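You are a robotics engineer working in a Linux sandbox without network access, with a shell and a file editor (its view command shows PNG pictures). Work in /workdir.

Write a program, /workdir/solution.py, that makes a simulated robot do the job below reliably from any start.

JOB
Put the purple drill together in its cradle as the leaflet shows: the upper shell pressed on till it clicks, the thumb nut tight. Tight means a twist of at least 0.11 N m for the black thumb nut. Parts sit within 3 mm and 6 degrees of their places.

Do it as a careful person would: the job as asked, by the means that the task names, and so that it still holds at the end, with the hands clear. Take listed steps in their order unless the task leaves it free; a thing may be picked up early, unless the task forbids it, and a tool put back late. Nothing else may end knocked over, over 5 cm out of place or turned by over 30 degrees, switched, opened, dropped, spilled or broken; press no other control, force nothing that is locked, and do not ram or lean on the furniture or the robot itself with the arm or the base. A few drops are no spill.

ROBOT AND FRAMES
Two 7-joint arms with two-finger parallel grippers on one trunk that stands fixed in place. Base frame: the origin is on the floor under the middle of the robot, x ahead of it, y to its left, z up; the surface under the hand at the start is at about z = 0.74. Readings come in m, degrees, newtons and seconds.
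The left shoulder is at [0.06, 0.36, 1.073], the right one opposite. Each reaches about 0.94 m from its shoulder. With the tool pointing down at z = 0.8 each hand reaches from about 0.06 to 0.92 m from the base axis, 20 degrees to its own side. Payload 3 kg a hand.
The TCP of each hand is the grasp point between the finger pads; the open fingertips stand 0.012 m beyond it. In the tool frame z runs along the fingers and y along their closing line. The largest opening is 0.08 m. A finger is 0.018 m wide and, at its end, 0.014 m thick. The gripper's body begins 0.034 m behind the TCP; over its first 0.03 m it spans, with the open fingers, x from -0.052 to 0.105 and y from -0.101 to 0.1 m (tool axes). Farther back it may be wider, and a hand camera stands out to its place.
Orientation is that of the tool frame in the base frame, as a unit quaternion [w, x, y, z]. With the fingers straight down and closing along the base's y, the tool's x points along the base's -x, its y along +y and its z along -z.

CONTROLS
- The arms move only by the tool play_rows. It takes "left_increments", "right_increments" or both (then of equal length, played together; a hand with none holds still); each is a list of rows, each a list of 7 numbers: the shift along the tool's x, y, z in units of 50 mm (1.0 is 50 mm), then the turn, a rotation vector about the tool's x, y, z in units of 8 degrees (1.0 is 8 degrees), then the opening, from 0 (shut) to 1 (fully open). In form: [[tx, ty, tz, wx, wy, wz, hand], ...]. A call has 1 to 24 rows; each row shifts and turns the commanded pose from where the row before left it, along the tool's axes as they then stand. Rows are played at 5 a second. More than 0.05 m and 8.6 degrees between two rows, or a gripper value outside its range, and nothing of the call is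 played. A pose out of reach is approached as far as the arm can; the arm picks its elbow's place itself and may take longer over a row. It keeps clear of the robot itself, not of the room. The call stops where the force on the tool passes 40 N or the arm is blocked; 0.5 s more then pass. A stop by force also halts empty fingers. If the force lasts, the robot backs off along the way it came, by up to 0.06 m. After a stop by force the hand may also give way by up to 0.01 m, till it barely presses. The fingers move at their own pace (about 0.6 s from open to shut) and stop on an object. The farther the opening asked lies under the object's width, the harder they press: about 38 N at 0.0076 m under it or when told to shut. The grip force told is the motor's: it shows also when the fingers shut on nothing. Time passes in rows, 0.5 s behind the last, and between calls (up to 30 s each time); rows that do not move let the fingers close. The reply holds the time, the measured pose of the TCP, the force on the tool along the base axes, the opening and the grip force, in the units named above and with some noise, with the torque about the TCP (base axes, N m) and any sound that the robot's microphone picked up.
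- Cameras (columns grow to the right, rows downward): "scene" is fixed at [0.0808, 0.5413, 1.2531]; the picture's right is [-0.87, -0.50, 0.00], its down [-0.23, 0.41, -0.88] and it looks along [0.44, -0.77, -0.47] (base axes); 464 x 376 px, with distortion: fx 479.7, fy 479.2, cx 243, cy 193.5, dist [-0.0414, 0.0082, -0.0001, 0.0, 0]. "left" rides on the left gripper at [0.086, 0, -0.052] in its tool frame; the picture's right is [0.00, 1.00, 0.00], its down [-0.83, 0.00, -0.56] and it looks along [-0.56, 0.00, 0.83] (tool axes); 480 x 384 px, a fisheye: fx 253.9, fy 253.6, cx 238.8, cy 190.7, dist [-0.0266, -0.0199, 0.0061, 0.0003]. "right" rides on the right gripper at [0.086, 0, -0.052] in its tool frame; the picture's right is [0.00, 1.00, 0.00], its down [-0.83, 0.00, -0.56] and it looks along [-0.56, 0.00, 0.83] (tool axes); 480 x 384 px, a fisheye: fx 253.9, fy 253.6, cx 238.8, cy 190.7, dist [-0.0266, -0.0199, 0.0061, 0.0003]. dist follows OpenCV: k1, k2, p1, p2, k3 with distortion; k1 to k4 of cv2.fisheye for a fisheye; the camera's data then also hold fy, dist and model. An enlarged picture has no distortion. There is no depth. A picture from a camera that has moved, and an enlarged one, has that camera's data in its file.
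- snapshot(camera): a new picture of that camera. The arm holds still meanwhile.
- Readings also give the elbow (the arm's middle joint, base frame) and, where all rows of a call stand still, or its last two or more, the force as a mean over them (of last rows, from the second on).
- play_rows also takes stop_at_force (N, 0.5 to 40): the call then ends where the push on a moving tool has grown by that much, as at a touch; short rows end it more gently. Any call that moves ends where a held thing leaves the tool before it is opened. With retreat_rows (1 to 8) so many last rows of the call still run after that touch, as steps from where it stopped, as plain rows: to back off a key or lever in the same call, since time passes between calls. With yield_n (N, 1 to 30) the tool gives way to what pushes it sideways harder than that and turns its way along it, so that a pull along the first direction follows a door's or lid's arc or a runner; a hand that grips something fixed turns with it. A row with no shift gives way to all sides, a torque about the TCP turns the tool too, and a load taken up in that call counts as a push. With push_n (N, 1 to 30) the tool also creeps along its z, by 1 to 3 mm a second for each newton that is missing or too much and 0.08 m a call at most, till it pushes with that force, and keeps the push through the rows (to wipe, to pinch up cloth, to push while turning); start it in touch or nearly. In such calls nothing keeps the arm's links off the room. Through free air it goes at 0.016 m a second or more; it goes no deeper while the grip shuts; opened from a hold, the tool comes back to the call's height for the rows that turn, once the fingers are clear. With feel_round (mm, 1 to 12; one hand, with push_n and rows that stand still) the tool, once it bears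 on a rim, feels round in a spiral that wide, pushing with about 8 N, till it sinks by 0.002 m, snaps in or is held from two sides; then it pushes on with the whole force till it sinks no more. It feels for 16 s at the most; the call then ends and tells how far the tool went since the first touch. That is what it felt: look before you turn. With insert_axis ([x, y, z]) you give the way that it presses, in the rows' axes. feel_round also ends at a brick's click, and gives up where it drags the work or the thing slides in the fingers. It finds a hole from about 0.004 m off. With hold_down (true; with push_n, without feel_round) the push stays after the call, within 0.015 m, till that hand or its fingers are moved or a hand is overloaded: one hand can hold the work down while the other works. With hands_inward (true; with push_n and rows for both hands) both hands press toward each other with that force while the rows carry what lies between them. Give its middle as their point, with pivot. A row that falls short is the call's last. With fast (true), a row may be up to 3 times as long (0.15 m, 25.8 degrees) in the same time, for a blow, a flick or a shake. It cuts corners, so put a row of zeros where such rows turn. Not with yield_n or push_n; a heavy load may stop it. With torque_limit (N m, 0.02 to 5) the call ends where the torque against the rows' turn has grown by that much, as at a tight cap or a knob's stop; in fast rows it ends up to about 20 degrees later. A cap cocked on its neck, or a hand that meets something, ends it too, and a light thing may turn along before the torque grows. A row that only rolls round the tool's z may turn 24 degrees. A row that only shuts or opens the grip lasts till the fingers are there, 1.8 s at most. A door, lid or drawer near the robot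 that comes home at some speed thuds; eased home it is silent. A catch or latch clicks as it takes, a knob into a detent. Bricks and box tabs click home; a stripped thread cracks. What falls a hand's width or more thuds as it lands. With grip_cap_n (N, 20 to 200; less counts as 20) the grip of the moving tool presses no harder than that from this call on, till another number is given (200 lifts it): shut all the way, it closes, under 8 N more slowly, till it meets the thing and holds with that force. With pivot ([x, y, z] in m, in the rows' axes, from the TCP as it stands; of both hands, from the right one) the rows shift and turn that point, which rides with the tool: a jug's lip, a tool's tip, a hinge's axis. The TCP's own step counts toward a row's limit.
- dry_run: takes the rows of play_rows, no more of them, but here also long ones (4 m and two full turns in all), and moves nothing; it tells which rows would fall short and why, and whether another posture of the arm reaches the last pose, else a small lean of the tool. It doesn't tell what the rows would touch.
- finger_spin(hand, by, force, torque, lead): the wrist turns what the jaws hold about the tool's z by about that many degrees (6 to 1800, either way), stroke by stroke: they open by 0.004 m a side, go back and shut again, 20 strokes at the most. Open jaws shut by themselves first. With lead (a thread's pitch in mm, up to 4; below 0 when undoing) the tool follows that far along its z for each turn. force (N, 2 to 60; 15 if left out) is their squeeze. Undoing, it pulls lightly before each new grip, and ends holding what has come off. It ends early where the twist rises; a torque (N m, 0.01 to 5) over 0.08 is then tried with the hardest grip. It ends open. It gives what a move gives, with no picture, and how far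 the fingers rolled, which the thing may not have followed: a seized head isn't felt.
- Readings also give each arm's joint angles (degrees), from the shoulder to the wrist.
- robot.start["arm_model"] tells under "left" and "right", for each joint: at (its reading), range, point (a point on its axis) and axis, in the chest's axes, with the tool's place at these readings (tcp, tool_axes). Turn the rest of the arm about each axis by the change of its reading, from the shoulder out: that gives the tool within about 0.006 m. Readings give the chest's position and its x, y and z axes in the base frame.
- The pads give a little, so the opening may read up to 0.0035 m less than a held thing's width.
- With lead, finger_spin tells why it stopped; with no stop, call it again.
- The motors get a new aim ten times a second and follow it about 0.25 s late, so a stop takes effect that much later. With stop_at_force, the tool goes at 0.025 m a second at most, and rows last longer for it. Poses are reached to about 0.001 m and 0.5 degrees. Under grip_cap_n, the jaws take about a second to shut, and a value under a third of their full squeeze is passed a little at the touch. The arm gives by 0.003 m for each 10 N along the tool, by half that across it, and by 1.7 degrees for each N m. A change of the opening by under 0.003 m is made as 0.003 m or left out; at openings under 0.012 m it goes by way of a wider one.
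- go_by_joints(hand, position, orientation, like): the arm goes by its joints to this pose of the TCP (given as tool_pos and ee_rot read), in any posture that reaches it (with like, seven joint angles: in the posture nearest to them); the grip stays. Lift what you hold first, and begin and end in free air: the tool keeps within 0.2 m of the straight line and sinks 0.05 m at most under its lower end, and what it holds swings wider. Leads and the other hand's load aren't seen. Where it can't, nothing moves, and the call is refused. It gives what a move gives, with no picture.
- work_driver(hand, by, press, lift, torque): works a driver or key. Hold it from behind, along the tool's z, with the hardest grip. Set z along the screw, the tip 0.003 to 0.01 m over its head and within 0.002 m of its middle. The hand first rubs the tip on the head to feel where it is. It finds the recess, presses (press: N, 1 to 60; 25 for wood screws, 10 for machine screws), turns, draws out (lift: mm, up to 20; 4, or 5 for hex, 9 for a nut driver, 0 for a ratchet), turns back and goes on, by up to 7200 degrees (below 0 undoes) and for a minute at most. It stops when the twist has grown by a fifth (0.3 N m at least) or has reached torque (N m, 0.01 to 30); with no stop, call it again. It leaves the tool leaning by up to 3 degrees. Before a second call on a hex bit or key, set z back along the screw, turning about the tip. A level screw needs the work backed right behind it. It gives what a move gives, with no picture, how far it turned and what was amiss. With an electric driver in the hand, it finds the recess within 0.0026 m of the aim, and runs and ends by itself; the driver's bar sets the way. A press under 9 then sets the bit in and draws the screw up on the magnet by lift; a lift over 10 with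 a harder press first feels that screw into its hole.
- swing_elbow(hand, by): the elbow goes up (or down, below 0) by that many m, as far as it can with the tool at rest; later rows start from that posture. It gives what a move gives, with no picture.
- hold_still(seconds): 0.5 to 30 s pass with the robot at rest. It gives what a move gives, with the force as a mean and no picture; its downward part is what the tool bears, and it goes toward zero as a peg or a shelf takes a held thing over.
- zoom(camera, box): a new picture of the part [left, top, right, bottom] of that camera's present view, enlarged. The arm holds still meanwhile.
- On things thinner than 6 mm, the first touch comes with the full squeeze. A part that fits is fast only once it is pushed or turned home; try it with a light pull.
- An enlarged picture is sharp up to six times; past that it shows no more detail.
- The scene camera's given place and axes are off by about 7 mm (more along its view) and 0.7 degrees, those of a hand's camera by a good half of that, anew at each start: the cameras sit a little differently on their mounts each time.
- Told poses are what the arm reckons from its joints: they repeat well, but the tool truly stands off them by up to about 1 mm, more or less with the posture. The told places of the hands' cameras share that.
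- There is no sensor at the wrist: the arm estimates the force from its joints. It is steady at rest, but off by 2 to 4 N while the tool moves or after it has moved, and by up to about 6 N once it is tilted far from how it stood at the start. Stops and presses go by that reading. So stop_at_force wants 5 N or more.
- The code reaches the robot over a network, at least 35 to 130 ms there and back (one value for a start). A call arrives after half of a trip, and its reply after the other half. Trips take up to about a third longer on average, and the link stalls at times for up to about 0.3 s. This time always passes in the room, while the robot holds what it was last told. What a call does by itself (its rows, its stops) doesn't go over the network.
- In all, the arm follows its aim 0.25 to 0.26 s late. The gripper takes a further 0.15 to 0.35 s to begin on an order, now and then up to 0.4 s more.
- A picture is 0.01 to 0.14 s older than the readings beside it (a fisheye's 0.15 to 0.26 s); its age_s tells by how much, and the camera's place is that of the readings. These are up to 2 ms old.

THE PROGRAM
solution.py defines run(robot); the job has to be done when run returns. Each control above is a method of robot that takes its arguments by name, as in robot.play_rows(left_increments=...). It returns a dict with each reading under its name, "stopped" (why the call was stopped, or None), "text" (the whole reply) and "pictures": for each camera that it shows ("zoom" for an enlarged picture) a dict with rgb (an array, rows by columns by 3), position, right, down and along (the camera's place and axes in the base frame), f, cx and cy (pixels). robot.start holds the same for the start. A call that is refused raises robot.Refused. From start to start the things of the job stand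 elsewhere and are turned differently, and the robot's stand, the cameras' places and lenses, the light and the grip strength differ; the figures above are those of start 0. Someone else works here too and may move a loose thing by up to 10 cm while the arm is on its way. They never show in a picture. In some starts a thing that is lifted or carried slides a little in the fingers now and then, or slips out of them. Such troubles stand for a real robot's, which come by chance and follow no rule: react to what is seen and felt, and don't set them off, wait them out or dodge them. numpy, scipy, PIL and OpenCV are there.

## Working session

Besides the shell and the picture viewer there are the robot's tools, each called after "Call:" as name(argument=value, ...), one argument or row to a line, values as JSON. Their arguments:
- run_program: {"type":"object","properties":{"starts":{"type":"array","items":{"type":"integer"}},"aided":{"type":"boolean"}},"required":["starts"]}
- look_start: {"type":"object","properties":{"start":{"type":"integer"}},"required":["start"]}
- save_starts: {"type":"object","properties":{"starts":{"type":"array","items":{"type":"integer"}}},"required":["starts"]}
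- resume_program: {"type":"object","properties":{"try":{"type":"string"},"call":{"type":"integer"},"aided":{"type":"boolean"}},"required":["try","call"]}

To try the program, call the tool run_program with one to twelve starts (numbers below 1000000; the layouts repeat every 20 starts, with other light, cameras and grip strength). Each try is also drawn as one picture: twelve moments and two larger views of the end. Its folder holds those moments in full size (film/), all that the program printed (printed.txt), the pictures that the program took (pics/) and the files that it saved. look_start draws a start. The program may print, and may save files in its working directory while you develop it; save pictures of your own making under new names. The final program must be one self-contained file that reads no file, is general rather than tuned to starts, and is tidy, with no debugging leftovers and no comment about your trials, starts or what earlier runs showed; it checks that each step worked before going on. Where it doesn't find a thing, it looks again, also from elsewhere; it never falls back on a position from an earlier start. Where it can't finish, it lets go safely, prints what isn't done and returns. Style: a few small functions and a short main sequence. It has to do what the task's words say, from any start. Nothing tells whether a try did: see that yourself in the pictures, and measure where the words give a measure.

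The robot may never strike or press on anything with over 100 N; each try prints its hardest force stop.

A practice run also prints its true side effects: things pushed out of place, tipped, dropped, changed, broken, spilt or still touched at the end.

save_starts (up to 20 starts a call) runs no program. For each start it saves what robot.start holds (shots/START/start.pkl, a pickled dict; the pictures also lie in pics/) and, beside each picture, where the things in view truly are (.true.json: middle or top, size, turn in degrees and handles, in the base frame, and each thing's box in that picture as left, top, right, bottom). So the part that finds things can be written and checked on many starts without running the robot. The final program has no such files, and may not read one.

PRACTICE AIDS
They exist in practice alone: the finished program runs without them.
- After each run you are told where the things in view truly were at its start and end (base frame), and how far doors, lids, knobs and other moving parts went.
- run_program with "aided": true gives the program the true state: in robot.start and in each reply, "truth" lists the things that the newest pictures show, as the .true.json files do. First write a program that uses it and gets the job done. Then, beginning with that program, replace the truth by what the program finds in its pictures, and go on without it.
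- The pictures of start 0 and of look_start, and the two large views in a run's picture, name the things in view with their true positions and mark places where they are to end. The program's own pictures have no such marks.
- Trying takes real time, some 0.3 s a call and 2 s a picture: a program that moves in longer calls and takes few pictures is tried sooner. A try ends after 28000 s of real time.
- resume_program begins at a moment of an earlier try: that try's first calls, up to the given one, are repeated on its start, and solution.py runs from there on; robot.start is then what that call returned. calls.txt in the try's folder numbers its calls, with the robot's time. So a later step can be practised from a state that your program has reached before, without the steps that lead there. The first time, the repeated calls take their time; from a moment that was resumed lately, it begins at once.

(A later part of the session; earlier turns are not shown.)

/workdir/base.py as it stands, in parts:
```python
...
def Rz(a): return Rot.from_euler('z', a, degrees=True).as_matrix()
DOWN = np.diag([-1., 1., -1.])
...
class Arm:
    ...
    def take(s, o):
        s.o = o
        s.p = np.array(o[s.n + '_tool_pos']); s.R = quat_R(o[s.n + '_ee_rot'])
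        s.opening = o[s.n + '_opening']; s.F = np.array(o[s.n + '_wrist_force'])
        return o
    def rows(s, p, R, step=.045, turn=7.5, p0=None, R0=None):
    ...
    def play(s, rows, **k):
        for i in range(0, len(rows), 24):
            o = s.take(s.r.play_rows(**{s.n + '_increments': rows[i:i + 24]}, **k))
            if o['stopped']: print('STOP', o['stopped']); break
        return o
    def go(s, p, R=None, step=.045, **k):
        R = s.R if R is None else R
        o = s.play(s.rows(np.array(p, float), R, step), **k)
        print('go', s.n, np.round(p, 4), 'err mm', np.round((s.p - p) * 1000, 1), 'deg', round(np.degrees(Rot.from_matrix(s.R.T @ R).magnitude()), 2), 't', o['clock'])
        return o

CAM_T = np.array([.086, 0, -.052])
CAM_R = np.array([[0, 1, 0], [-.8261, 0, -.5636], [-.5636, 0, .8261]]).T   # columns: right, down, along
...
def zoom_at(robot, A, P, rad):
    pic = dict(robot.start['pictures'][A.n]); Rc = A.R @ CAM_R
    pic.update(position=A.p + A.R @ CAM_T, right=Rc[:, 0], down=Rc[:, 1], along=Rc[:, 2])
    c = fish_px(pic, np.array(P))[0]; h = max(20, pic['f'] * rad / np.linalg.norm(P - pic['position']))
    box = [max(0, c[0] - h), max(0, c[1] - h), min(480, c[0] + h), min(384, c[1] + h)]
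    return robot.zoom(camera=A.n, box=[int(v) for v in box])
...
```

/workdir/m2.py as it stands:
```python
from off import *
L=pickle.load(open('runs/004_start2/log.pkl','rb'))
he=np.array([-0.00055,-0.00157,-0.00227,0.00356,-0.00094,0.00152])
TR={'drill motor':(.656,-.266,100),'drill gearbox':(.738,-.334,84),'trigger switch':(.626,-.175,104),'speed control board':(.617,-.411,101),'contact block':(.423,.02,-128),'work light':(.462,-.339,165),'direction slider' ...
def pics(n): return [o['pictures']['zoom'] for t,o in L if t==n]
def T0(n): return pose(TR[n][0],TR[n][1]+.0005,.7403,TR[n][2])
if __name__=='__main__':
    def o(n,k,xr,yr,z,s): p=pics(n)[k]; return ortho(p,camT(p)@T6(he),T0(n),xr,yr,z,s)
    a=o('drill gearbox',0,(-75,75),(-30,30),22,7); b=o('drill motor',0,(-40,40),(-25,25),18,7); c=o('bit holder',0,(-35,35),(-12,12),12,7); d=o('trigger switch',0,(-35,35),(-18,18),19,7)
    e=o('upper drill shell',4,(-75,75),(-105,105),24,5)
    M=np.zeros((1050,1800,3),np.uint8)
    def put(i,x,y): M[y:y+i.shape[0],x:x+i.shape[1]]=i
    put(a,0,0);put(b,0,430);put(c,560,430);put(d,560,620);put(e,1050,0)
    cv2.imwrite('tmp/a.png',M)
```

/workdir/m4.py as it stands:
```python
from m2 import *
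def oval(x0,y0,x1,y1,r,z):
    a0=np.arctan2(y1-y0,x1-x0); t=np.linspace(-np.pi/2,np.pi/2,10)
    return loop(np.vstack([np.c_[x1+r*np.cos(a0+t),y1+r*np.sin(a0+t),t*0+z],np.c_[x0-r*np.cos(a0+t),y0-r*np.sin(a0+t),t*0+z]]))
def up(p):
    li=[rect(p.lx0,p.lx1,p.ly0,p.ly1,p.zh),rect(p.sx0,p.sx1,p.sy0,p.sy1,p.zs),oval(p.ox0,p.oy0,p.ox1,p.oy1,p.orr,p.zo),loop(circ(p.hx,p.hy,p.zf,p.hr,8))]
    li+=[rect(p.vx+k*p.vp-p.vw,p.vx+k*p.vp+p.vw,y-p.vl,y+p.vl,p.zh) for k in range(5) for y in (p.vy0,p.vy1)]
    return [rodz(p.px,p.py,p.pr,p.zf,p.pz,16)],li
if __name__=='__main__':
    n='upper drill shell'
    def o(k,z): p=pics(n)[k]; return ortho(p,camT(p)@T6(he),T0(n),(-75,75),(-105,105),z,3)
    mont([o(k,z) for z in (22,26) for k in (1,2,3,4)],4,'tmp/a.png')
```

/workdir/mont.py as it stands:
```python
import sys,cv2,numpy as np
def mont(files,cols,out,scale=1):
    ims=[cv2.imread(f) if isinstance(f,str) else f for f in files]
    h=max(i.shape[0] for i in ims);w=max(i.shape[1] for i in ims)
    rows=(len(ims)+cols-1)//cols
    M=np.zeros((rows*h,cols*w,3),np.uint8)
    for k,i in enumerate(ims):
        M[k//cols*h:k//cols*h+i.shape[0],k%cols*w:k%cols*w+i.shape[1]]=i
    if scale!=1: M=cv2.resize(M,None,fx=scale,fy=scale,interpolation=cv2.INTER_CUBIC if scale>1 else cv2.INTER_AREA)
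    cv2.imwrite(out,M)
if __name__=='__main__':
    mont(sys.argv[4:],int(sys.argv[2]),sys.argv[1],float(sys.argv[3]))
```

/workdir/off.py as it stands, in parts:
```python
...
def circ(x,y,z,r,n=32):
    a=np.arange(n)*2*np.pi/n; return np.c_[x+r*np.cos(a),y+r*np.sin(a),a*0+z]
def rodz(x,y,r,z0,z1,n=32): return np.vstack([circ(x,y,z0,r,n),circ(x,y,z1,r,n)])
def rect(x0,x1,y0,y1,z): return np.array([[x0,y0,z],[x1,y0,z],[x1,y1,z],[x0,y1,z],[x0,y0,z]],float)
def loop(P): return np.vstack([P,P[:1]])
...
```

View /workdir/tmp/a.png

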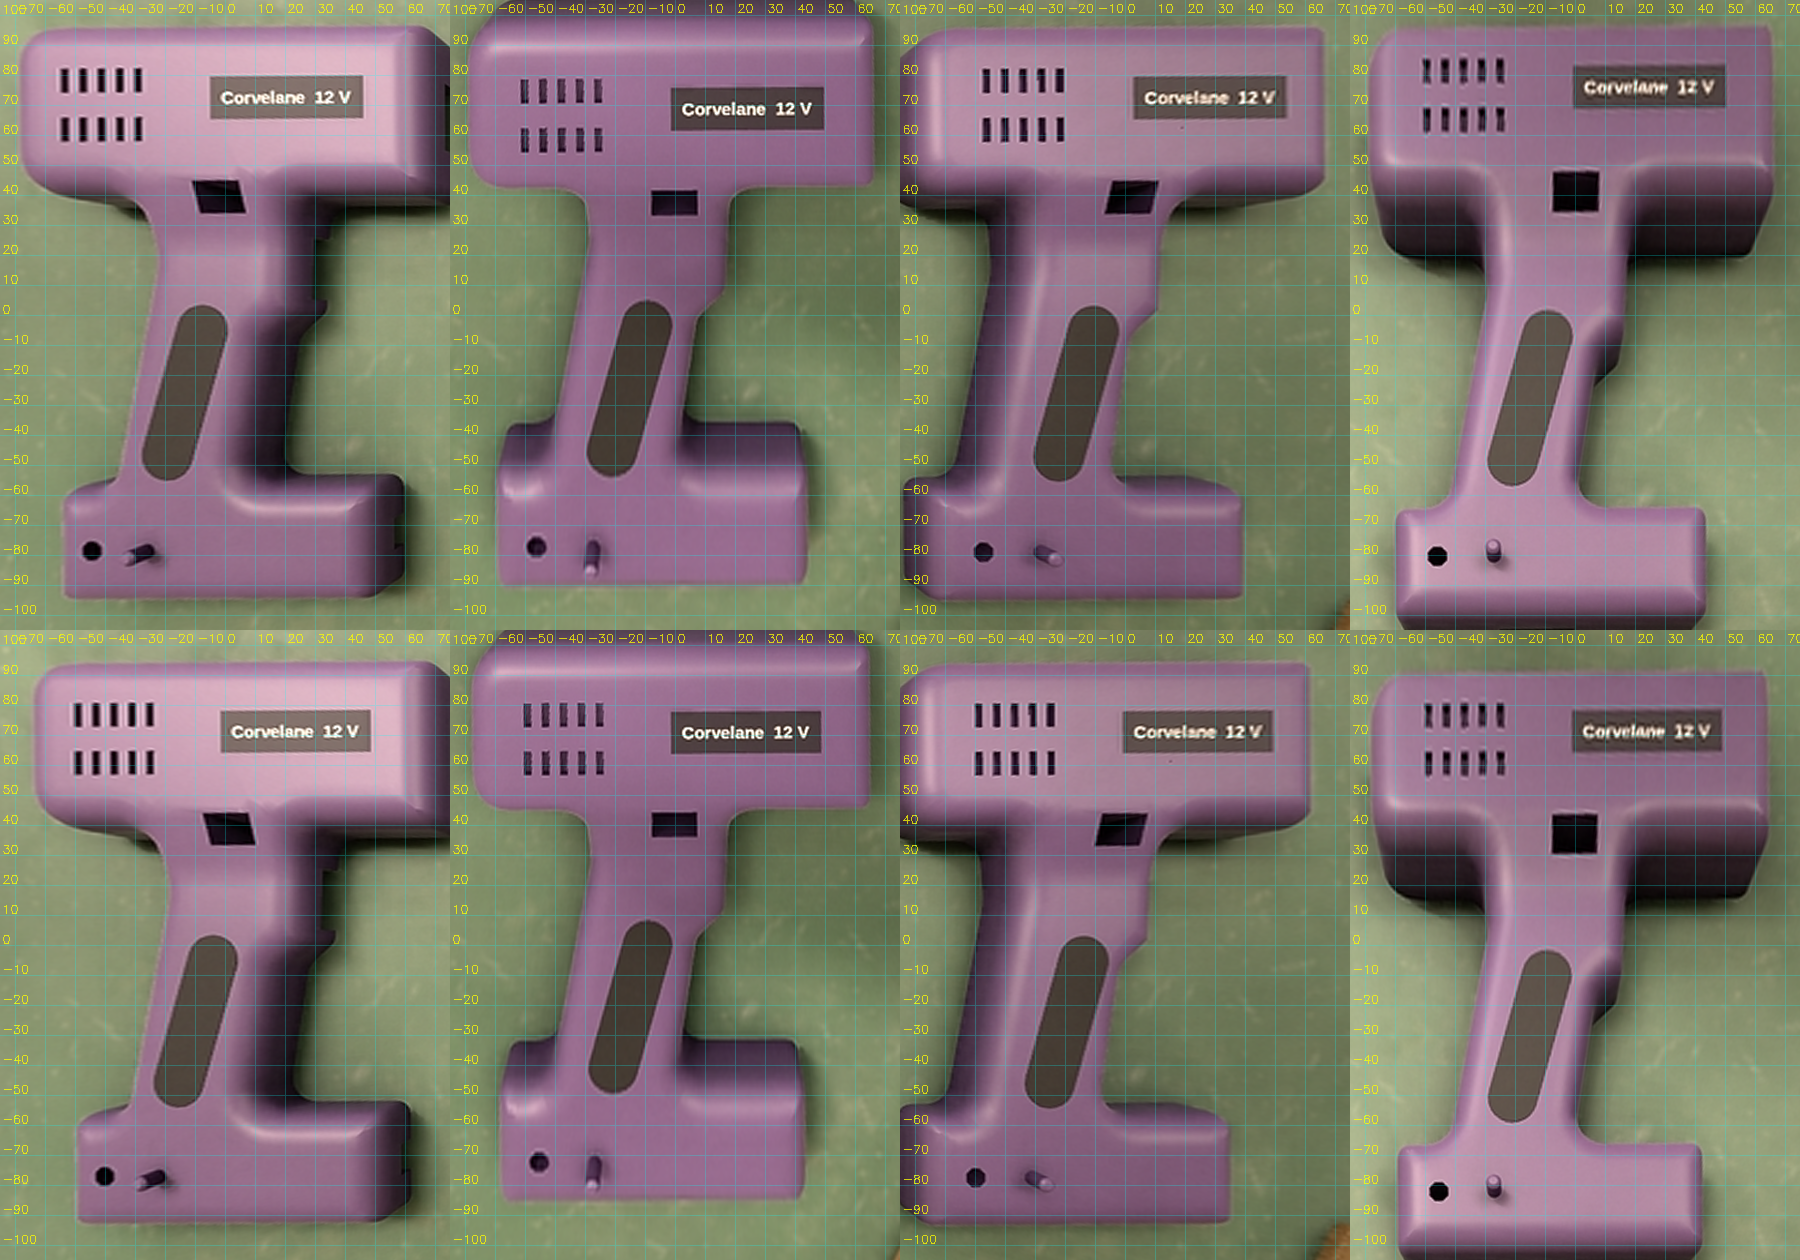

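```bash
cd /workdir; cat > m5.py <<'E'
from m4 import *
def up(p):
    s=rect(p.sx0,p.sx1,p.sy0,p.sy1,p.zs); s[[2,3],2]=p.zs2
    li=[rect(p.lx0,p.lx1,p.ly0,p.ly1,p.zh),s,oval(p.ox0,p.oy0,p.ox1,p.oy1,p.orr,p.zo),loop(circ(p.hx,p.hy,p.zf,p.hr,16))]
    li+=[rect(p.vx+k*p.vp-p.vw,p.vx+k*p.vp+p.vw,y-p.vl,y+p.vl,p.zh) for k in range(5) for y in (p.vy0,p.vy1)]
    return [rodz(p.px,p.py,p.pr,p.zf,p.pz,16)],li
par=dict(lx0=-1,lx1=49,ly0=64.5,ly1=78.5,zh=26,sx0=-6.6,sx1=8.6,sy0=34.4,sy1=44.6,zs=22.5,zs2=25,ox0=-21,oy0=-46,ox1=-9,oy1=-5,orr=8.3,zo=20,hx=-46,hy=-78.5,zf=20,hr=3.2,vx=-49,vp=6,vw=1.2,vl=4,vy0=60.5,vy1=76.5,px=-27,py=-78.5,pr=2.5,pz=29)
n='upper drill shell'
d,T,_,_=ba(pics(n),up,par,['hx','hy','sx0','sx1'],T0(n),he,sigs=(3,3,2,2,1.5,1,1),obj_sd=(2e-3,2e-3,1e-4,.002,.002,.01),img_sd=(2e-4,3e-4),out=f'tmp/a.png',par_sd=1.5)
E
python3 m5.py
cat > ex1.py <<'E'
LOG=[]
def rec(o,tag,A=None):
    LOG.append((tag,{k:v for k,v in o.items() if k!='text'},None if A is None else (A.p,A.R,A.opening)))
def look_from(c,P):
    z=np.array(P)-c; z/=np.linalg.norm(z); r=np.cross([0,0,1],z); r/=np.linalg.norm(r); Rc=np.c_[r,np.cross(z,r),z]
    R=Rc@CAM_R.T
    return np.array(c)-R@CAM_T,R
def run(robot):
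    L=Arm(robot,'left'); R=Arm(robot,'right')
    T={t['name']:t for t in robot.start['truth']}
    P=np.array([0.5,-0.1,0.95])
    L.go(*look_from(np.array([0.5,0.27,1.03]),P+[0,0,0.04]))
    robot.hold_still(seconds=.5)
    for yaw,g in [(0,.5),(90,.5),(-90,1),(180,0.)]:
        if yaw==180: R.go(P,Rz(45)@DOWN)
        R.grip=g
        R.go(P,Rz(yaw)@DOWN); R.take(robot.hold_still(seconds=1)); L.take(R.o)
        rec(zoom_at(robot,L,P+[0,0,0.08],.17),'hand',R)
        rec(zoom_at(robot,L,P+[0,0,0.02],.055),'hand',R)
        if yaw in(0,180): rec(robot.zoom(camera='right',box=[130,200,350,384]),'own',R)
    R.go(P,Rz(90)@DOWN)
    L.go([0.4,0.5,1.1],DOWN)
    for n,yw,z,g,off in [('black thumb nut',0,.756,.5,0),('direction slider',90,.795,.4,0),('drill motor',0,.765,.75,0),('work light',0,.763,.5,-.005),('drill gearbox',0,.767,.85,-.0)]:
        t=T[n]; yaw=(t['yaw']+yw+90)%180-90; Rm=Rz(yaw)@DOWN; c=np.array(t['centre'])+Rz(t['yaw'])@[off,0,0]; c[2]=z
        R.grip=g; R.go(c+[0,0,.08],Rm); R.go(c,step=.02)
        R.grip=0; o=R.play([[0,0,0,0,0,0,0]]*1); print(n,o['right_opening'],o['right_finger_force'],o['right_wrist_force'])
        R.go(c+[0,0,.04],step=.02); o=R.take(robot.hold_still(seconds=.5)); print(n,o['right_opening'],o['right_finger_force'],o['right_wrist_force'],[x for x in o['truth'] if x['name']==n])
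        rec(robot.zoom(camera='right',box=[140,184,340,384]),'held',R)
        R.go(c+[0,0,.0005],step=.02); R.grip=g; R.play([[0,0,0,0,0,0,g]]); R.go(c+[0,0,.08])
    pickle.dump(LOG,open('log.pkl','wb'))
E
cat base.py ex1.py > solution.py
```

```text
par {'lx0': -0.02, 'lx1': 49.95, 'ly0': 64.67, 'ly1': 78.63, 'zh': 26.17, 'sx0': -6.6, 'sx1': 8.6, 'sy0': 34.48, 'sy1': 44.7, 'zs': 22.73, 'zs2': 25.75, 'ox0': -20.5, 'oy0': -46.55, 'ox1': -8.52, 'oy1': -4.48, 'orr': 8.55, 'zo': 20.23, 'hx': -46.0, 'hy': -78.5, 'zf': 20.43, 'hr': 3.17, 'vx': -47.79, 'vp': 6.01, 'vw': 1.23, 'vl': 3.93, 'vy0': 61.55, 'vy1': 77.57, 'px': -27.01, 'py': -78.54, 'pr': 2.41, 'pz': 27.63}
pose [471.95 232.   740.3 ] [ 0.0000e+00 -9.0000e-02  1.1735e+02]
img mm [0.03 0.07 0.02] rms px [0.15, 0.13, 0.16, 0.14, 0.14]
```

Call:
run_program(
  starts=[2],
  aided=true,
)

```text
start 2: the program ran to its end; ended at 95 s after 68 calls; force stops 1, the hardest at 40 N; side effects: none; picture: runs/005_start2/film.png
truly, at the start (base frame, m): drill motor middle [0.656, -0.266, 0.758], turned 100.0 degrees; drill gearbox middle [0.738, -0.334, 0.762], turned 84.0 degrees; trigger switch middle [0.626, -0.175, 0.752], turned 104.0 degrees; speed control board middle [0.617, -0.411, 0.751], turned 101.0 degrees; contact block middle [0.423, 0.02, 0.751], turned -128.0 degrees; work light middle [0.462, -0.339, 0.75], turned 165.0 degrees; direction slider middle [0.501, -0.124, 0.769], turned -95.0 degrees; bit holder middle [0.538, -0.219, 0.746], turned -9.0 degrees; upper drill shell middle [0.471, 0.232, 0.755], turned 117.0 degrees; black thumb nut middle [0.494, -0.29, 0.749], turned -60.0 degrees; battery cell middle [0.592, 0.393, 0.766], turned 90.0 degrees; battery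 cell middle [0.538, 0.393, 0.766], turned 90.0 degrees; lower drill shell middle [0.621, -0.003, 0.79], turned -90.0 degrees; slider stand middle [0.501, -0.124, 0.752], turned -95.0 degrees; battery cell middle [0.592, 0.447, 0.766], turned 90.0 degrees; cell stand middle [0.565, 0.42, 0.748], turned -90.0 degrees
truly, at the end (base frame, m): drill motor middle [0.656, -0.266, 0.758], turned 100.0 degrees; drill gearbox middle [0.817, -0.348, 0.762], turned 89.0 degrees; trigger switch middle [0.626, -0.175, 0.752], turned 104.0 degrees; speed control board middle [0.617, -0.411, 0.751], turned 101.0 degrees; contact block middle [0.423, 0.02, 0.751], turned -128.0 degrees; work light middle [0.462, -0.34, 0.75], turned 166.0 degrees; direction slider middle [0.501, -0.125, 0.769], turned -95.0 degrees; bit holder middle [0.538, -0.219, 0.746], turned -9.0 degrees; upper drill shell middle [0.471, 0.232, 0.755], turned 117.0 degrees; black thumb nut middle [0.494, -0.29, 0.749], turned -60.0 degrees; slider stand middle [0.501, -0.124, 0.752], turned -95.0 degrees; battery cell middle [0.538, 0.447, 0.766], turned 90.0 degrees; lower drill shell middle [0.621, -0.003, 0.79], turned -90.0 degrees; battery cell middle [0.538, 0.393, 0.766], turned 90.0 degrees; battery cell middle [0.592, 0.447, 0.766], turned 90.0 degrees; cell stand middle [0.565, 0.42, 0.748], turned -90.0 degrees
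0.875] err mm [0.2 0.8 0.3] deg 0.23 t 52.8
go right [ 0.501 -0.124  0.795] err mm [ 0.  -0.2 -0.9] deg 0.16 t 54.3
direction slider 0.0132 44.7 [-1.1, 1.2, -0.2]
go right [ 0.501 -0.124  0.835] err mm [-0.2  0.6  0.4] deg 0.0 t 56.7
direction slider 0.0132 44.4 [-0.9, -0.1, -0.2] [{'name': 'direction slider', 'centre': [0.501, -0.123, 0.81], 'size': [0.024, 0.009, 0.054], 'yaw': -95.0, 'tilt': 0, 'foot_top_z': [0.783, 0.837]}]
go right [ 0.501  -0.124   0.7955] err mm [-0.6 -0.7 -0.1] deg 0.0 t 58.8
go right [ 0.501 -0.124  0.875] err mm [ 0.1  0.9 -0.7] deg 0.2 t 60.9
go right [ 0.656 -0.266  0.845] err mm [ 0.2 -0.9  0.7] deg 0.24 t 63.5
go right [ 0.656 -0.266  0.765] err mm [0.3 0.2 0.4] deg 0.2 t 65.0
drill motor 0.0352 44.1 [-0.5, 1.0, -2.3]
go right [ 0.656 -0.266  0.805] err mm [-0.8 -0.5 -0.1] deg 0.0 t 67.6
drill motor 0.0352 43.9 [-1.3, 0.4, -2.6] [{'name': 'drill motor', 'centre': [0.656, -0.266, 0.798], 'size': [0.072, 0.036, 0.036], 'yaw': 100.0, 'tilt': 0, 'foot_top_z': [0.78, 0.816]}]
go right [ 0.656  -0.266   0.7655] err mm [-0.7  0.1 -0.3] deg 0.0 t 69.8
go right [ 0.656 -0.266  0.845] err mm [0.6 0.3 0.3] deg 0.23 t 72.1
go right [ 0.4668 -0.3403  0.843 ] err mm [-0.2 -0.7 -0.6] deg 0.07 t 74.6
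go right [ 0.4668 -0.3403  0.763 ] err mm [0.1 0.1 0. ] deg 0.13 t 76.1
work light 0.017 44.5 [0.0, 0.7, 0.8]
go right [ 0.4668 -0.3403  0.803 ] err mm [-0.1 -0.2  0. ] deg 0.0 t 78.4
work light 0.017 44.0 [-1.6, 0.9, -1.3] [{'name': 'work light', 'centre': [0.462, -0.339, 0.79], 'size': [0.026, 0.018, 0.02], 'yaw': 165.0, 'tilt': 0, 'foot_top_z': [0.78, 0.8]}]
go right [ 0.4668 -0.3403  0.7635] err mm [0.2 0.4 0.4] deg 0.0 t 80.5
go right [ 0.4668 -0.3403  0.843 ] err mm [ 0.3 -0.  -0.6] deg 0.0 t 82.6
go right [ 0.738 -0.334  0.847] err mm [-0.1 -0.4 -0.2] deg 0.47 t 86.0
STOP stopped in row 4 (right hand): the force on the tool passed its limit at 40 N (the readings are from after the stop); the commanded pose is now the measured one
go right [ 0.738 -0.334  0.767] err mm [ 4.  -0.1 25.8] deg 1.4 t 87.4
drill gearbox 0.0 33.6 [-1.4, -0.1, -0.6]
go right [ 0.738 -0.334  0.807] err mm [-0.2  0.1 -0.9] deg 0.14 t 89.9
drill gearbox 0.0 34.7 [-1.0, 1.6, -0.8] [{'name': 'drill gearbox', 'centre': [0.817, -0.348, 0.762], 'size': [0.137, 0.044, 0.044], 'yaw': 89.0, 'tilt': 0, 'foot_top_z': [0.74, 0.784]}]
go right [ 0.738  -0.334   0.7675] err mm [-0.3  0.3 -0.1] deg 0.16 t 92.2
go right [ 0.738 -0.334  0.847] err mm [-0.5 -0.9 -0.6] deg 0.0 t 94.7
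```

```bash
cd /workdir; head -40 runs/005_start2/printed.txt | cut -c1-200; python3 - <<'E'
import pickle,cv2,numpy as np
from mont import mont
L=pickle.load(open('runs/005_start2/log.pkl','rb'))
ims=[o['pictures']['zoom']['rgb'][:,:,::-1].copy() for t,o,a in L]
print([(i,t) for i,(t,o,a) in enumerate(L)])
mont([ims[i] for i in (0,3,5,7,1,4,6,8)],4,'tmp/a.png')
mont([ims[i] for i in (2,9,10,11,12,13,14)],4,'tmp/b.png')
E
```

```text
go left [0.5    0.1746 1.0617] err mm [ 0.  -0.3  0.6] deg 0.44 t 3.4
go right [ 0.5  -0.1   0.95] err mm [-1.   0.5 -0.5] deg 0.23 t 6.4
go right [ 0.5  -0.1   0.95] err mm [0.  0.1 0. ] deg 0.3 t 11.2
go right [ 0.5  -0.1   0.95] err mm [ 0.1 -0.1 -0.1] deg 0.54 t 20.1
go right [ 0.5  -0.1   0.95] err mm [-0.2  0.   0. ] deg 0.5 t 26.2
go right [ 0.5  -0.1   0.95] err mm [0.7 0.4 0.3] deg 0.34 t 30.3
go right [ 0.5  -0.1   0.95] err mm [-0.4  0.   0. ] deg 0.38 t 35.0
go left [0.4 0.5 1.1] err mm [-1.2  0.4 -0.6] deg 0.26 t 38.4
go right [ 0.494 -0.29   0.836] err mm [ 1.8  0.1 -0.5] deg 0.5 t 43.0
go right [ 0.494 -0.29   0.756] err mm [-1.6 -0.1  0.2] deg 0.28 t 44.3
black thumb nut 0.0212 44.3 [-2.0, 2.4, -1.2]
go right [ 0.494 -0.29   0.796] err mm [ 0.  -0.1 -0.1] deg 0.11 t 46.4
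black thumb nut 0.0212 44.0 [-0.8, 0.6, 0.3] [{'name': 'black thumb nut', 'centre': [0.495, -0.291, 0.789], 'size': [0.023, 0.022, 0.018], 'yaw': -60.0, 'tilt': 0, 'foot_top_z': [0.78, 0.798]}]
go right [ 0.494  -0.29    0.7565] err mm [-0.3  0.2  0.7] deg 0.0 t 48.5
go right [ 0.494 -0.29   0.836] err mm [ 1.5 -0.4 -0.4] deg 0.15 t 50.6
go right [ 0.501 -0.124  0.875] err mm [0.2 0.8 0.3] deg 0.23 t 52.8
go right [ 0.501 -0.124  0.795] err mm [ 0.  -0.2 -0.9] deg 0.16 t 54.3
direction slider 0.0132 44.7 [-1.1, 1.2, -0.2]
go right [ 0.501 -0.124  0.835] err mm [-0.2  0.6  0.4] deg 0.0 t 56.7
direction slider 0.0132 44.4 [-0.9, -0.1, -0.2] [{'name': 'direction slider', 'centre': [0.501, -0.123, 0.81], 'size': [0.024, 0.009, 0.054], 'yaw': -95.0, 'tilt': 0, 'foot_top_z': [0.783, 0.837]}]
go right [ 0.501  -0.124   0.7955] err mm [-0.6 -0.7 -0.1] deg 0.0 t 58.8
go right [ 0.501 -0.124  0.875] err mm [ 0.1  0.9 -0.7] deg 0.2 t 60.9
go right [ 0.656 -0.266  0.845] err mm [ 0.2 -0.9  0.7] deg 0.24 t 63.5
go right [ 0.656 -0.266  0.765] err mm [0.3 0.2 0.4] deg 0.2 t 65.0
drill motor 0.0352 44.1 [-0.5, 1.0, -2.3]
go right [ 0.656 -0.266  0.805] err mm [-0.8 -0.5 -0.1] deg 0.0 t 67.6
drill motor 0.0352 43.9 [-1.3, 0.4, -2.6] [{'name': 'drill motor', 'centre': [0.656, -0.266, 0.798], 'size': [0.072, 0.036, 0.036], 'yaw': 100.0, 'tilt': 0, 'foot_top_z': [0.78, 0.816]}]
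go right [ 0.656  -0.266   0.7655] err mm [-0.7  0.1 -0.3] deg 0.0 t 69.8
go right [ 0.656 -0.266  0.845] err mm [0.6 0.3 0.3] deg 0.23 t 72.1
go right [ 0.4668 -0.3403  0.843 ] err mm [-0.2 -0.7 -0.6] deg 0.07 t 74.6
go right [ 0.4668 -0.3403  0.763 ] err mm [0.1 0.1 0. ] deg 0.13 t 76.1
work light 0.017 44.5 [0.0, 0.7, 0.8]
go right [ 0.4668 -0.3403  0.803 ] err mm [-0.1 -0.2  0. ] deg 0.0 t 78.4
work light 0.017 44.0 [-1.6, 0.9, -1.3] [{'name': 'work light', 'centre': [0.462, -0.339, 0.79], 'size': [0.026, 0.018, 0.02], 'yaw': 165.0, 'tilt': 0, 'foot_top_z': [0.78, 0.8]}]
go right [ 0.4668 -0.3403  0.7635] err mm [0.2 0.4 0.4] deg 0.0 t 80.5
go right [ 0.4668 -0.3403  0.843 ] err mm [ 0.3 -0.  -0.6] deg 0.0 t 82.6
go right [ 0.738 -0.334  0.847] err mm [-0.1 -0.4 -0.2] deg 0.47 t 86.0
STOP stopped in row 4 (right hand): the force on the tool passed its limit at 40 N (the readings are from after the stop); the commanded pose is now the measured one
go right [ 0.738 -0.334  0.767] err mm [ 4.  -0.1 25.8] deg 1.4 t 87.4
drill gearbox 0.0 33.6 [-1.4, -0.1, -0.6]
[(0, 'hand'), (1, 'hand'), (2, 'own'), (3, 'hand'), (4, 'hand'), (5, 'hand'), (6, 'hand'), (7, 'hand'), (8, 'hand'), (9, 'own'), (10, 'held'), (11, 'held'), (12, 'held'), (13, 'held'), (14, 'held')]
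```

View /workdir/tmp/a.png

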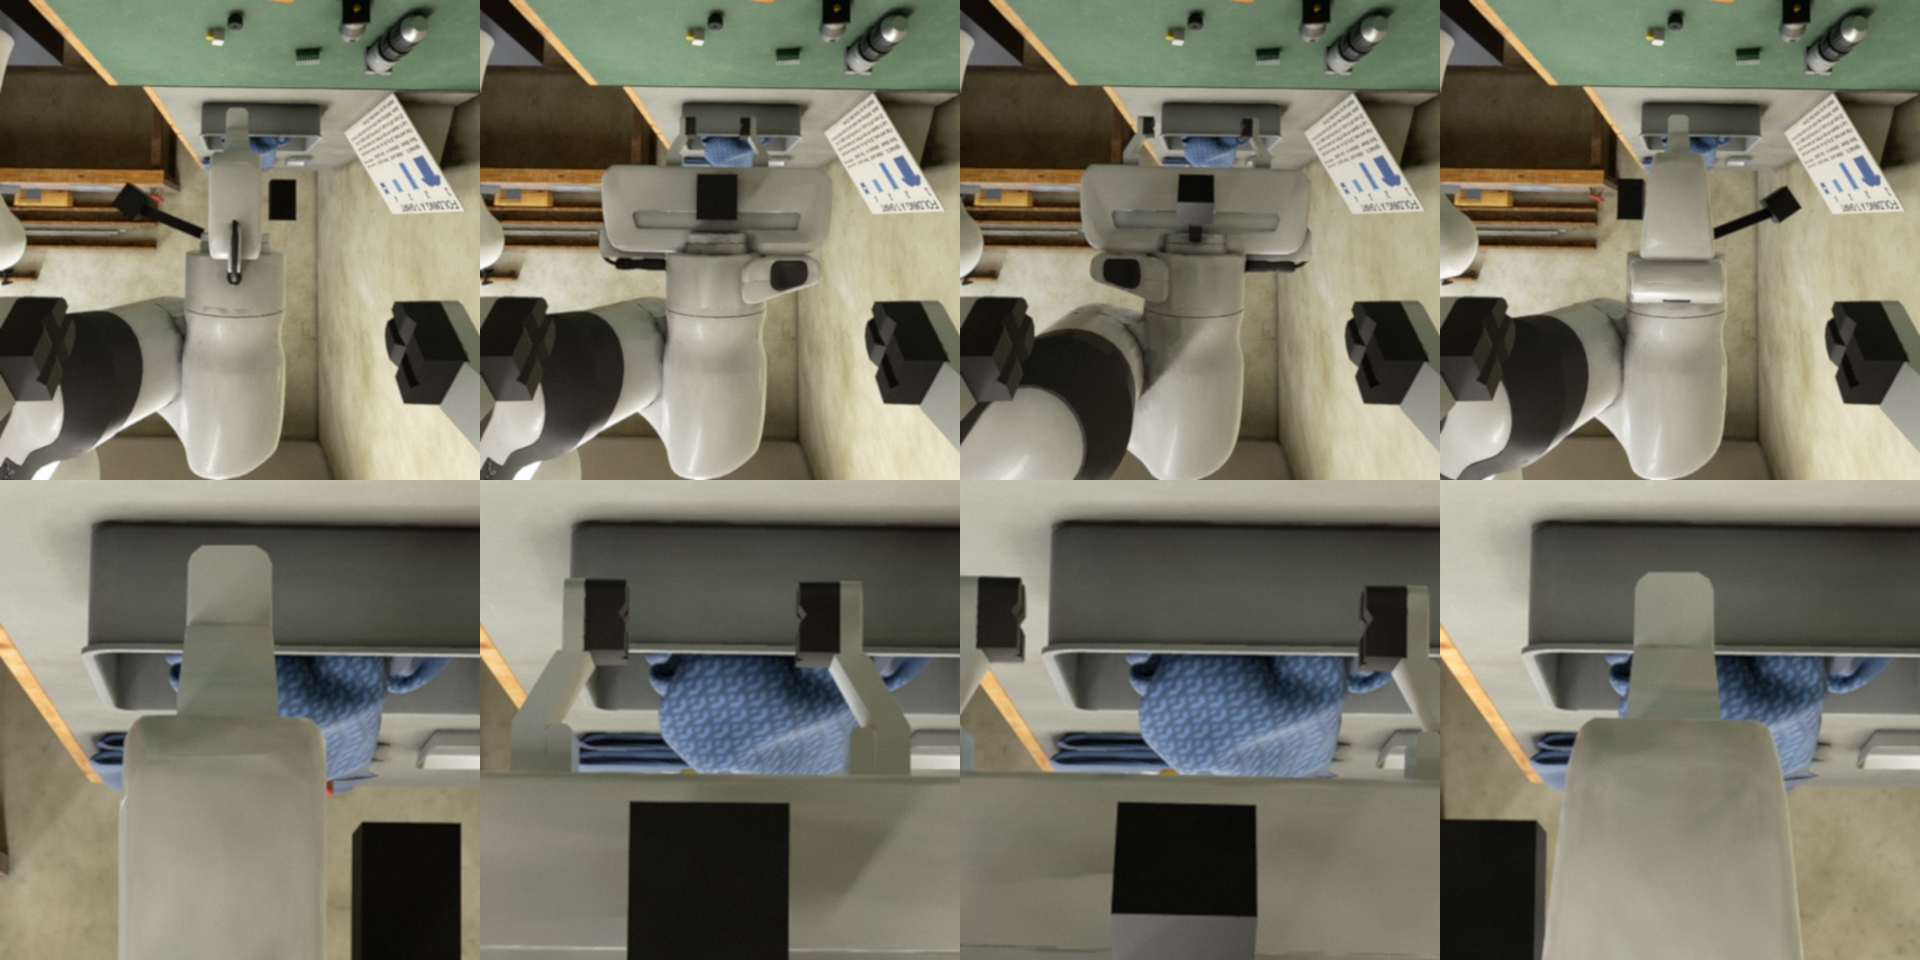

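View /workdir/tmp/b.png

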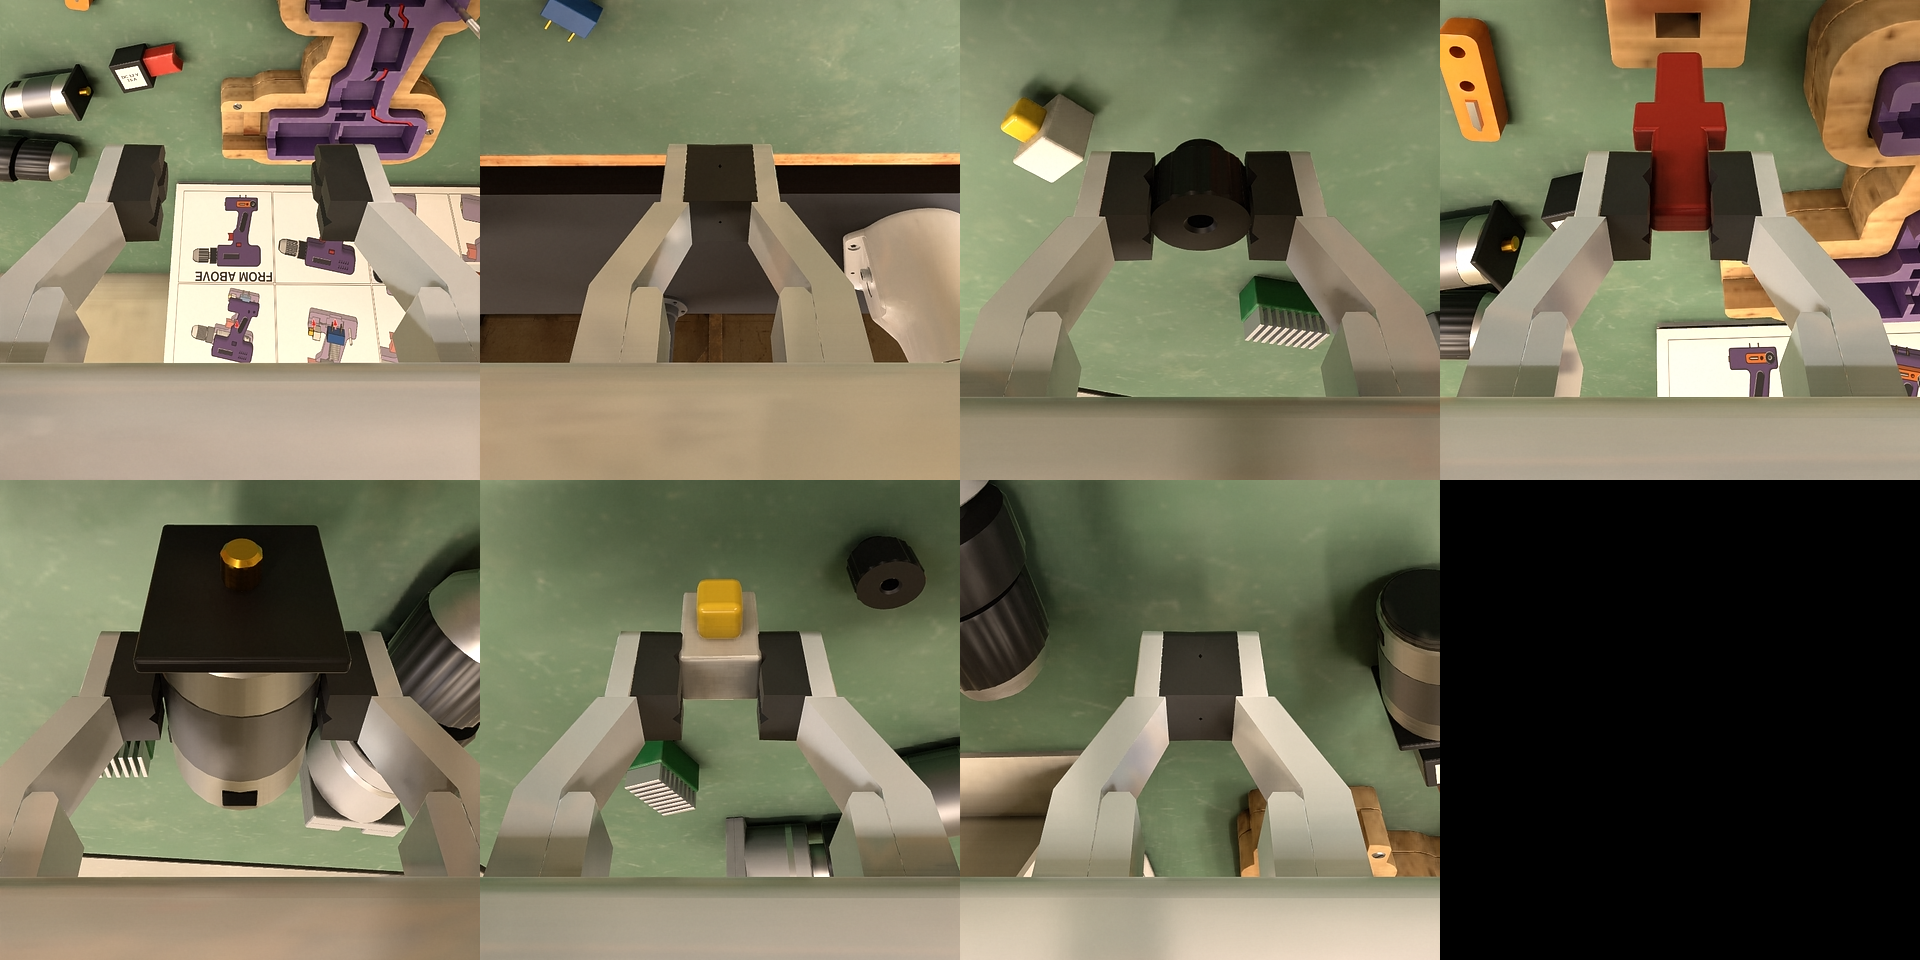

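```bash
cd /workdir; cat > ex1.py <<'E'
def run(robot):
    L=Arm(robot,'left'); R=Arm(robot,'right')
    L.go([0.35,0.5,1.1])
    def show(tag,p0,R0):
        print(tag,np.round((R.p-p0)*1000,1),np.round(Rot.from_matrix(R.R@R0.T).as_rotvec(degrees=True),2),R.F,R.o['clock'])
    for p0,R0 in [(np.array([.62,-.05,.86]),Rz(90)@DOWN),(np.array([.83,-.05,.87]),Rot.from_euler('y',-18,degrees=True).as_matrix()@Rz(90)@DOWN)]:
        R.go(p0,R0); show('arr',p0,R0)
        for i in range(2): R.take(robot.hold_still(seconds=.5)); show('hold',p0,R0)
        for i in range(3): R.play(R.rows(p0,R0)); show('corr',p0,R0)
        for d in [(.3,0,0),(.3,0,0),(-.3,0,0),(0,.3,0),(0,.3,0),(0,-.6,0),(0,0,-3),(0,0,-3),(0,0,-10)]:
            R.play(R.rows(R.p+np.array(d)/1000,R.R)); show(str(d),p0,R0)
        for i in range(2): R.take(robot.hold_still(seconds=.5)); show('hold',p0,R0)
        R.play(R.rows(R.p+[0,0,.016],R.R)); show('up',p0,R0)
        for i in range(2): R.play(R.rows(p0,R0)); show('corr',p0,R0)
        R.play(R.rows(R.p-[0,0,.008],R.R,.002),stop_at_force=6); show('slow down',p0,R0)
        R.play(R.rows(R.p-[0,0,.008],R.R,.002),stop_at_force=6); show('slow down',p0,R0)
        R.play(R.rows(R.p+[0,0,.016],R.R)); show('up',p0,R0)
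        for w in (.3,.3,-.3):
            R.play(R.rows(R.p,Rz(w)@R.R)); show('rot %s'%w,p0,R0)
    print(robot.dry_run(right_increments=[[0,0,0,0,0,-20,1]])['text'])
E
cat base.py ex1.py > solution.py
```

```text
(no output)
```

Call:
run_program(
  starts=[3],
)

```text
start 3: the program ran to its end; ended at 56 s after 54 calls; force stops 0; side effects: none; picture: runs/006_start3/film.png
truly, at the start (base frame, m): drill motor middle [0.559, 0.036, 0.758], turned 0.0 degrees; drill gearbox middle [0.893, -0.355, 0.762], turned -142.0 degrees; trigger switch middle [0.693, -0.386, 0.752], turned -165.0 degrees; speed control board middle [0.479, -0.321, 0.751], turned -113.0 degrees; contact block middle [0.596, -0.175, 0.751], turned 159.0 degrees; work light middle [0.575, -0.233, 0.75], turned -115.0 degrees; direction slider middle [0.544, -0.052, 0.769], turned -82.0 degrees; bit holder middle [0.777, -0.313, 0.746], turned 122.0 degrees; upper drill shell middle [0.686, 0.203, 0.755], turned 28.0 degrees; black thumb nut middle [0.675, -0.284, 0.749], turned -54.0 degrees; battery cell middle [0.688, 0.393, 0.766], turned 90.0 degrees; battery cell middle [0.742, 0.393, 0.766], turned 90.0 degrees; battery cell middle [0.688, 0.447, 0.766], turned 90.0 degrees; cell stand middle [0.715, 0.42, 0.748], turned -90.0 degrees; battery cell middle [0.742, 0.447, 0.766], turned 90.0 degrees; lower drill shell middle [0.771, -0.003, 0.79], turned -90.0 degrees
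truly, at the end (base frame, m): drill motor middle [0.559, 0.036, 0.758], turned 0.0 degrees; drill gearbox middle [0.893, -0.355, 0.762], turned -142.0 degrees; trigger switch middle [0.693, -0.386, 0.752], turned -165.0 degrees; speed control board middle [0.479, -0.321, 0.751], turned -113.0 degrees; contact block middle [0.596, -0.175, 0.751], turned 159.0 degrees; work light middle [0.575, -0.233, 0.75], turned -115.0 degrees; direction slider middle [0.544, -0.052, 0.769], turned -82.0 degrees; bit holder middle [0.777, -0.313, 0.746], turned 122.0 degrees; upper drill shell middle [0.686, 0.203, 0.755], turned 28.0 degrees; black thumb nut middle [0.675, -0.284, 0.749], turned -54.0 degrees; lower drill shell middle [0.771, -0.003, 0.79], turned -90.0 degrees; purple drill leaflet middle [1.055, -0.003, 0.873], turned -93.0 degrees; slider stand middle [0.544, -0.052, 0.752], turned -82.0 degrees
.2 -0.4] 20.1
hold [  0.2   0.1 -15.8] [-0.   -0.32  0.16] [-1.  -0.2 -0.4] 21.2
up [0.5 0.2 0. ] [-0.   -0.32  0.32] [-0.7 -0.7 -0.5] 22.1
corr [-0.1  0.9  0.7] [ 0.    0.16 -0.16] [-0.3 -1.2  0.7] 22.9
corr [-0.1 -0.8 -0.5] [ 0.    0.16 -0.16] [-0.3 -0.3 -0.2] 23.7
slow down [ 0.2 -0.7 -8.1] [ 0.    0.16 -0.16] [ 0.4 -1.7  0. ] 25.4
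slow down [  0.4  -0.5 -16.5] [ 0.    0.16 -0.16] [-0.1 -0.7 -0.5] 27.0
up [ 0.1 -0.7 -0.4] [ 0.    0.16 -0.16] [-1.  -0.9  0.5] 27.9
rot 0.3 [ 0.  -0.6 -0.3] [0.   0.16 0.32] [-1.5 -1.2 -0.5] 28.7
rot 0.3 [ 0.  -0.6 -0.3] [0.   0.16 0.32] [-1.6 -1.2 -0.5] 29.5
rot -0.3 [ 0.  -0.6 -0.3] [0.   0.16 0.32] [-1.5 -1.2 -0.5] 30.4
go right [ 0.83 -0.05  0.87] err mm [-0.1  0.   0.4] deg 0.31 t 32.0
arr [-0.1  0.   0.4] [ 0.12  0.18 -0.23] [ 0.   0.8 -1.8] 32.0
hold [-0.1 -0.1  0.4] [ 0.12 -0.14 -0.23] [-0.3  1.4 -1.7] 33.1
hold [-0.2  0.   0.4] [ 0.12  0.02 -0.23] [-0.2  1.3 -1.6] 34.3
corr [-0.2  0.   0.4] [0.04 0.02 0.25] [-0.3  0.9 -1.9] 35.1
corr [ 0.7 -0.1  0. ] [-0.07 -0.3  -0.09] [-1.   1.8 -0.7] 36.0
corr [-0.2  0.6 -0.2] [-0.07 -0.3  -0.09] [-0.8  1.1 -0.9] 36.9
(0.3, 0, 0) [-0.2  0.6 -0.3] [-0.07 -0.3  -0.09] [-0.9  1.1 -0.9] 37.7
(0.3, 0, 0) [-0.2  0.6 -0.3] [-0.07 -0.3  -0.09] [-0.9  1.  -0.9] 38.5
(-0.3, 0, 0) [-0.2  0.6 -0.3] [-0.07 -0.3  -0.09] [-0.9  1.  -0.9] 39.4
(0, 0.3, 0) [-0.2  0.6 -0.3] [-0.07 -0.3  -0.09] [-0.9  1.1 -0.9] 40.2
(0, 0.3, 0) [-0.2  0.6 -0.3] [-0.07 -0.3  -0.09] [-1.  1. -1.] 41.0
(0, -0.6, 0) [-0.2  0.6 -0.3] [-0.07 -0.3  -0.09] [-0.9  1.1 -0.9] 41.9
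(0, 0, -3) [-0.4  0.6 -3.4] [-0.07 -0.3  -0.09] [-1.9  0.7 -0.5] 42.7
(0, 0, -3) [-0.5  0.7 -5.6] [-0.07 -0.3  -0.09] [-0.1  0.5 -0.6] 43.6
(0, 0, -10) [ -0.1   0.9 -16.2] [-0.07 -0.3  -0.09] [-1.4 -0.6  0.7] 44.4
hold [ -0.2  -0.1 -16. ] [-0.23  0.18 -0.12] [-0.9  0.9 -0.4] 45.5
hold [ -0.1  -0.1 -15.9] [-0.23  0.18 -0.12] [-0.9  0.9 -0.3] 46.7
up [-0.1 -0.1 -0.9] [-0.23  0.18 -0.12] [-1.2 -0.2 -1.9] 47.5
corr [0.1 0.  1. ] [ 0.19 -0.23 -0.13] [-1.4  1.5 -1.8] 48.3
corr [ 0.   0.3 -0.2] [-0.09  0.26  0.56] [-1.9  0.5 -1.2] 49.2
slow down [ 0.2  0.6 -8.5] [-0.14  0.18  0.39] [ 0.   1.1 -0.8] 50.8
slow down [ -0.1   0.1 -16.1] [-0.14  0.18  0.39] [ 0.4  0.1 -0.5] 52.4
up [-0.4  0.1 -1.6] [-0.22  0.26  0.37] [-0.8 -0.7 -1.8] 53.3
rot 0.3 [-0.7  0.  -0.3] [-0.14  0.18  0.39] [-0.5  0.7 -1.5] 54.1
rot 0.3 [-0.7  0.  -0.3] [-0.06  0.18  0.89] [-1.2  0.9 -1.2] 55.0
rot -0.3 [-0.7  0.  -0.3] [-0.06  0.18  0.89] [-1.2  1.1 -1.2] 55.8
every row is in reach
```

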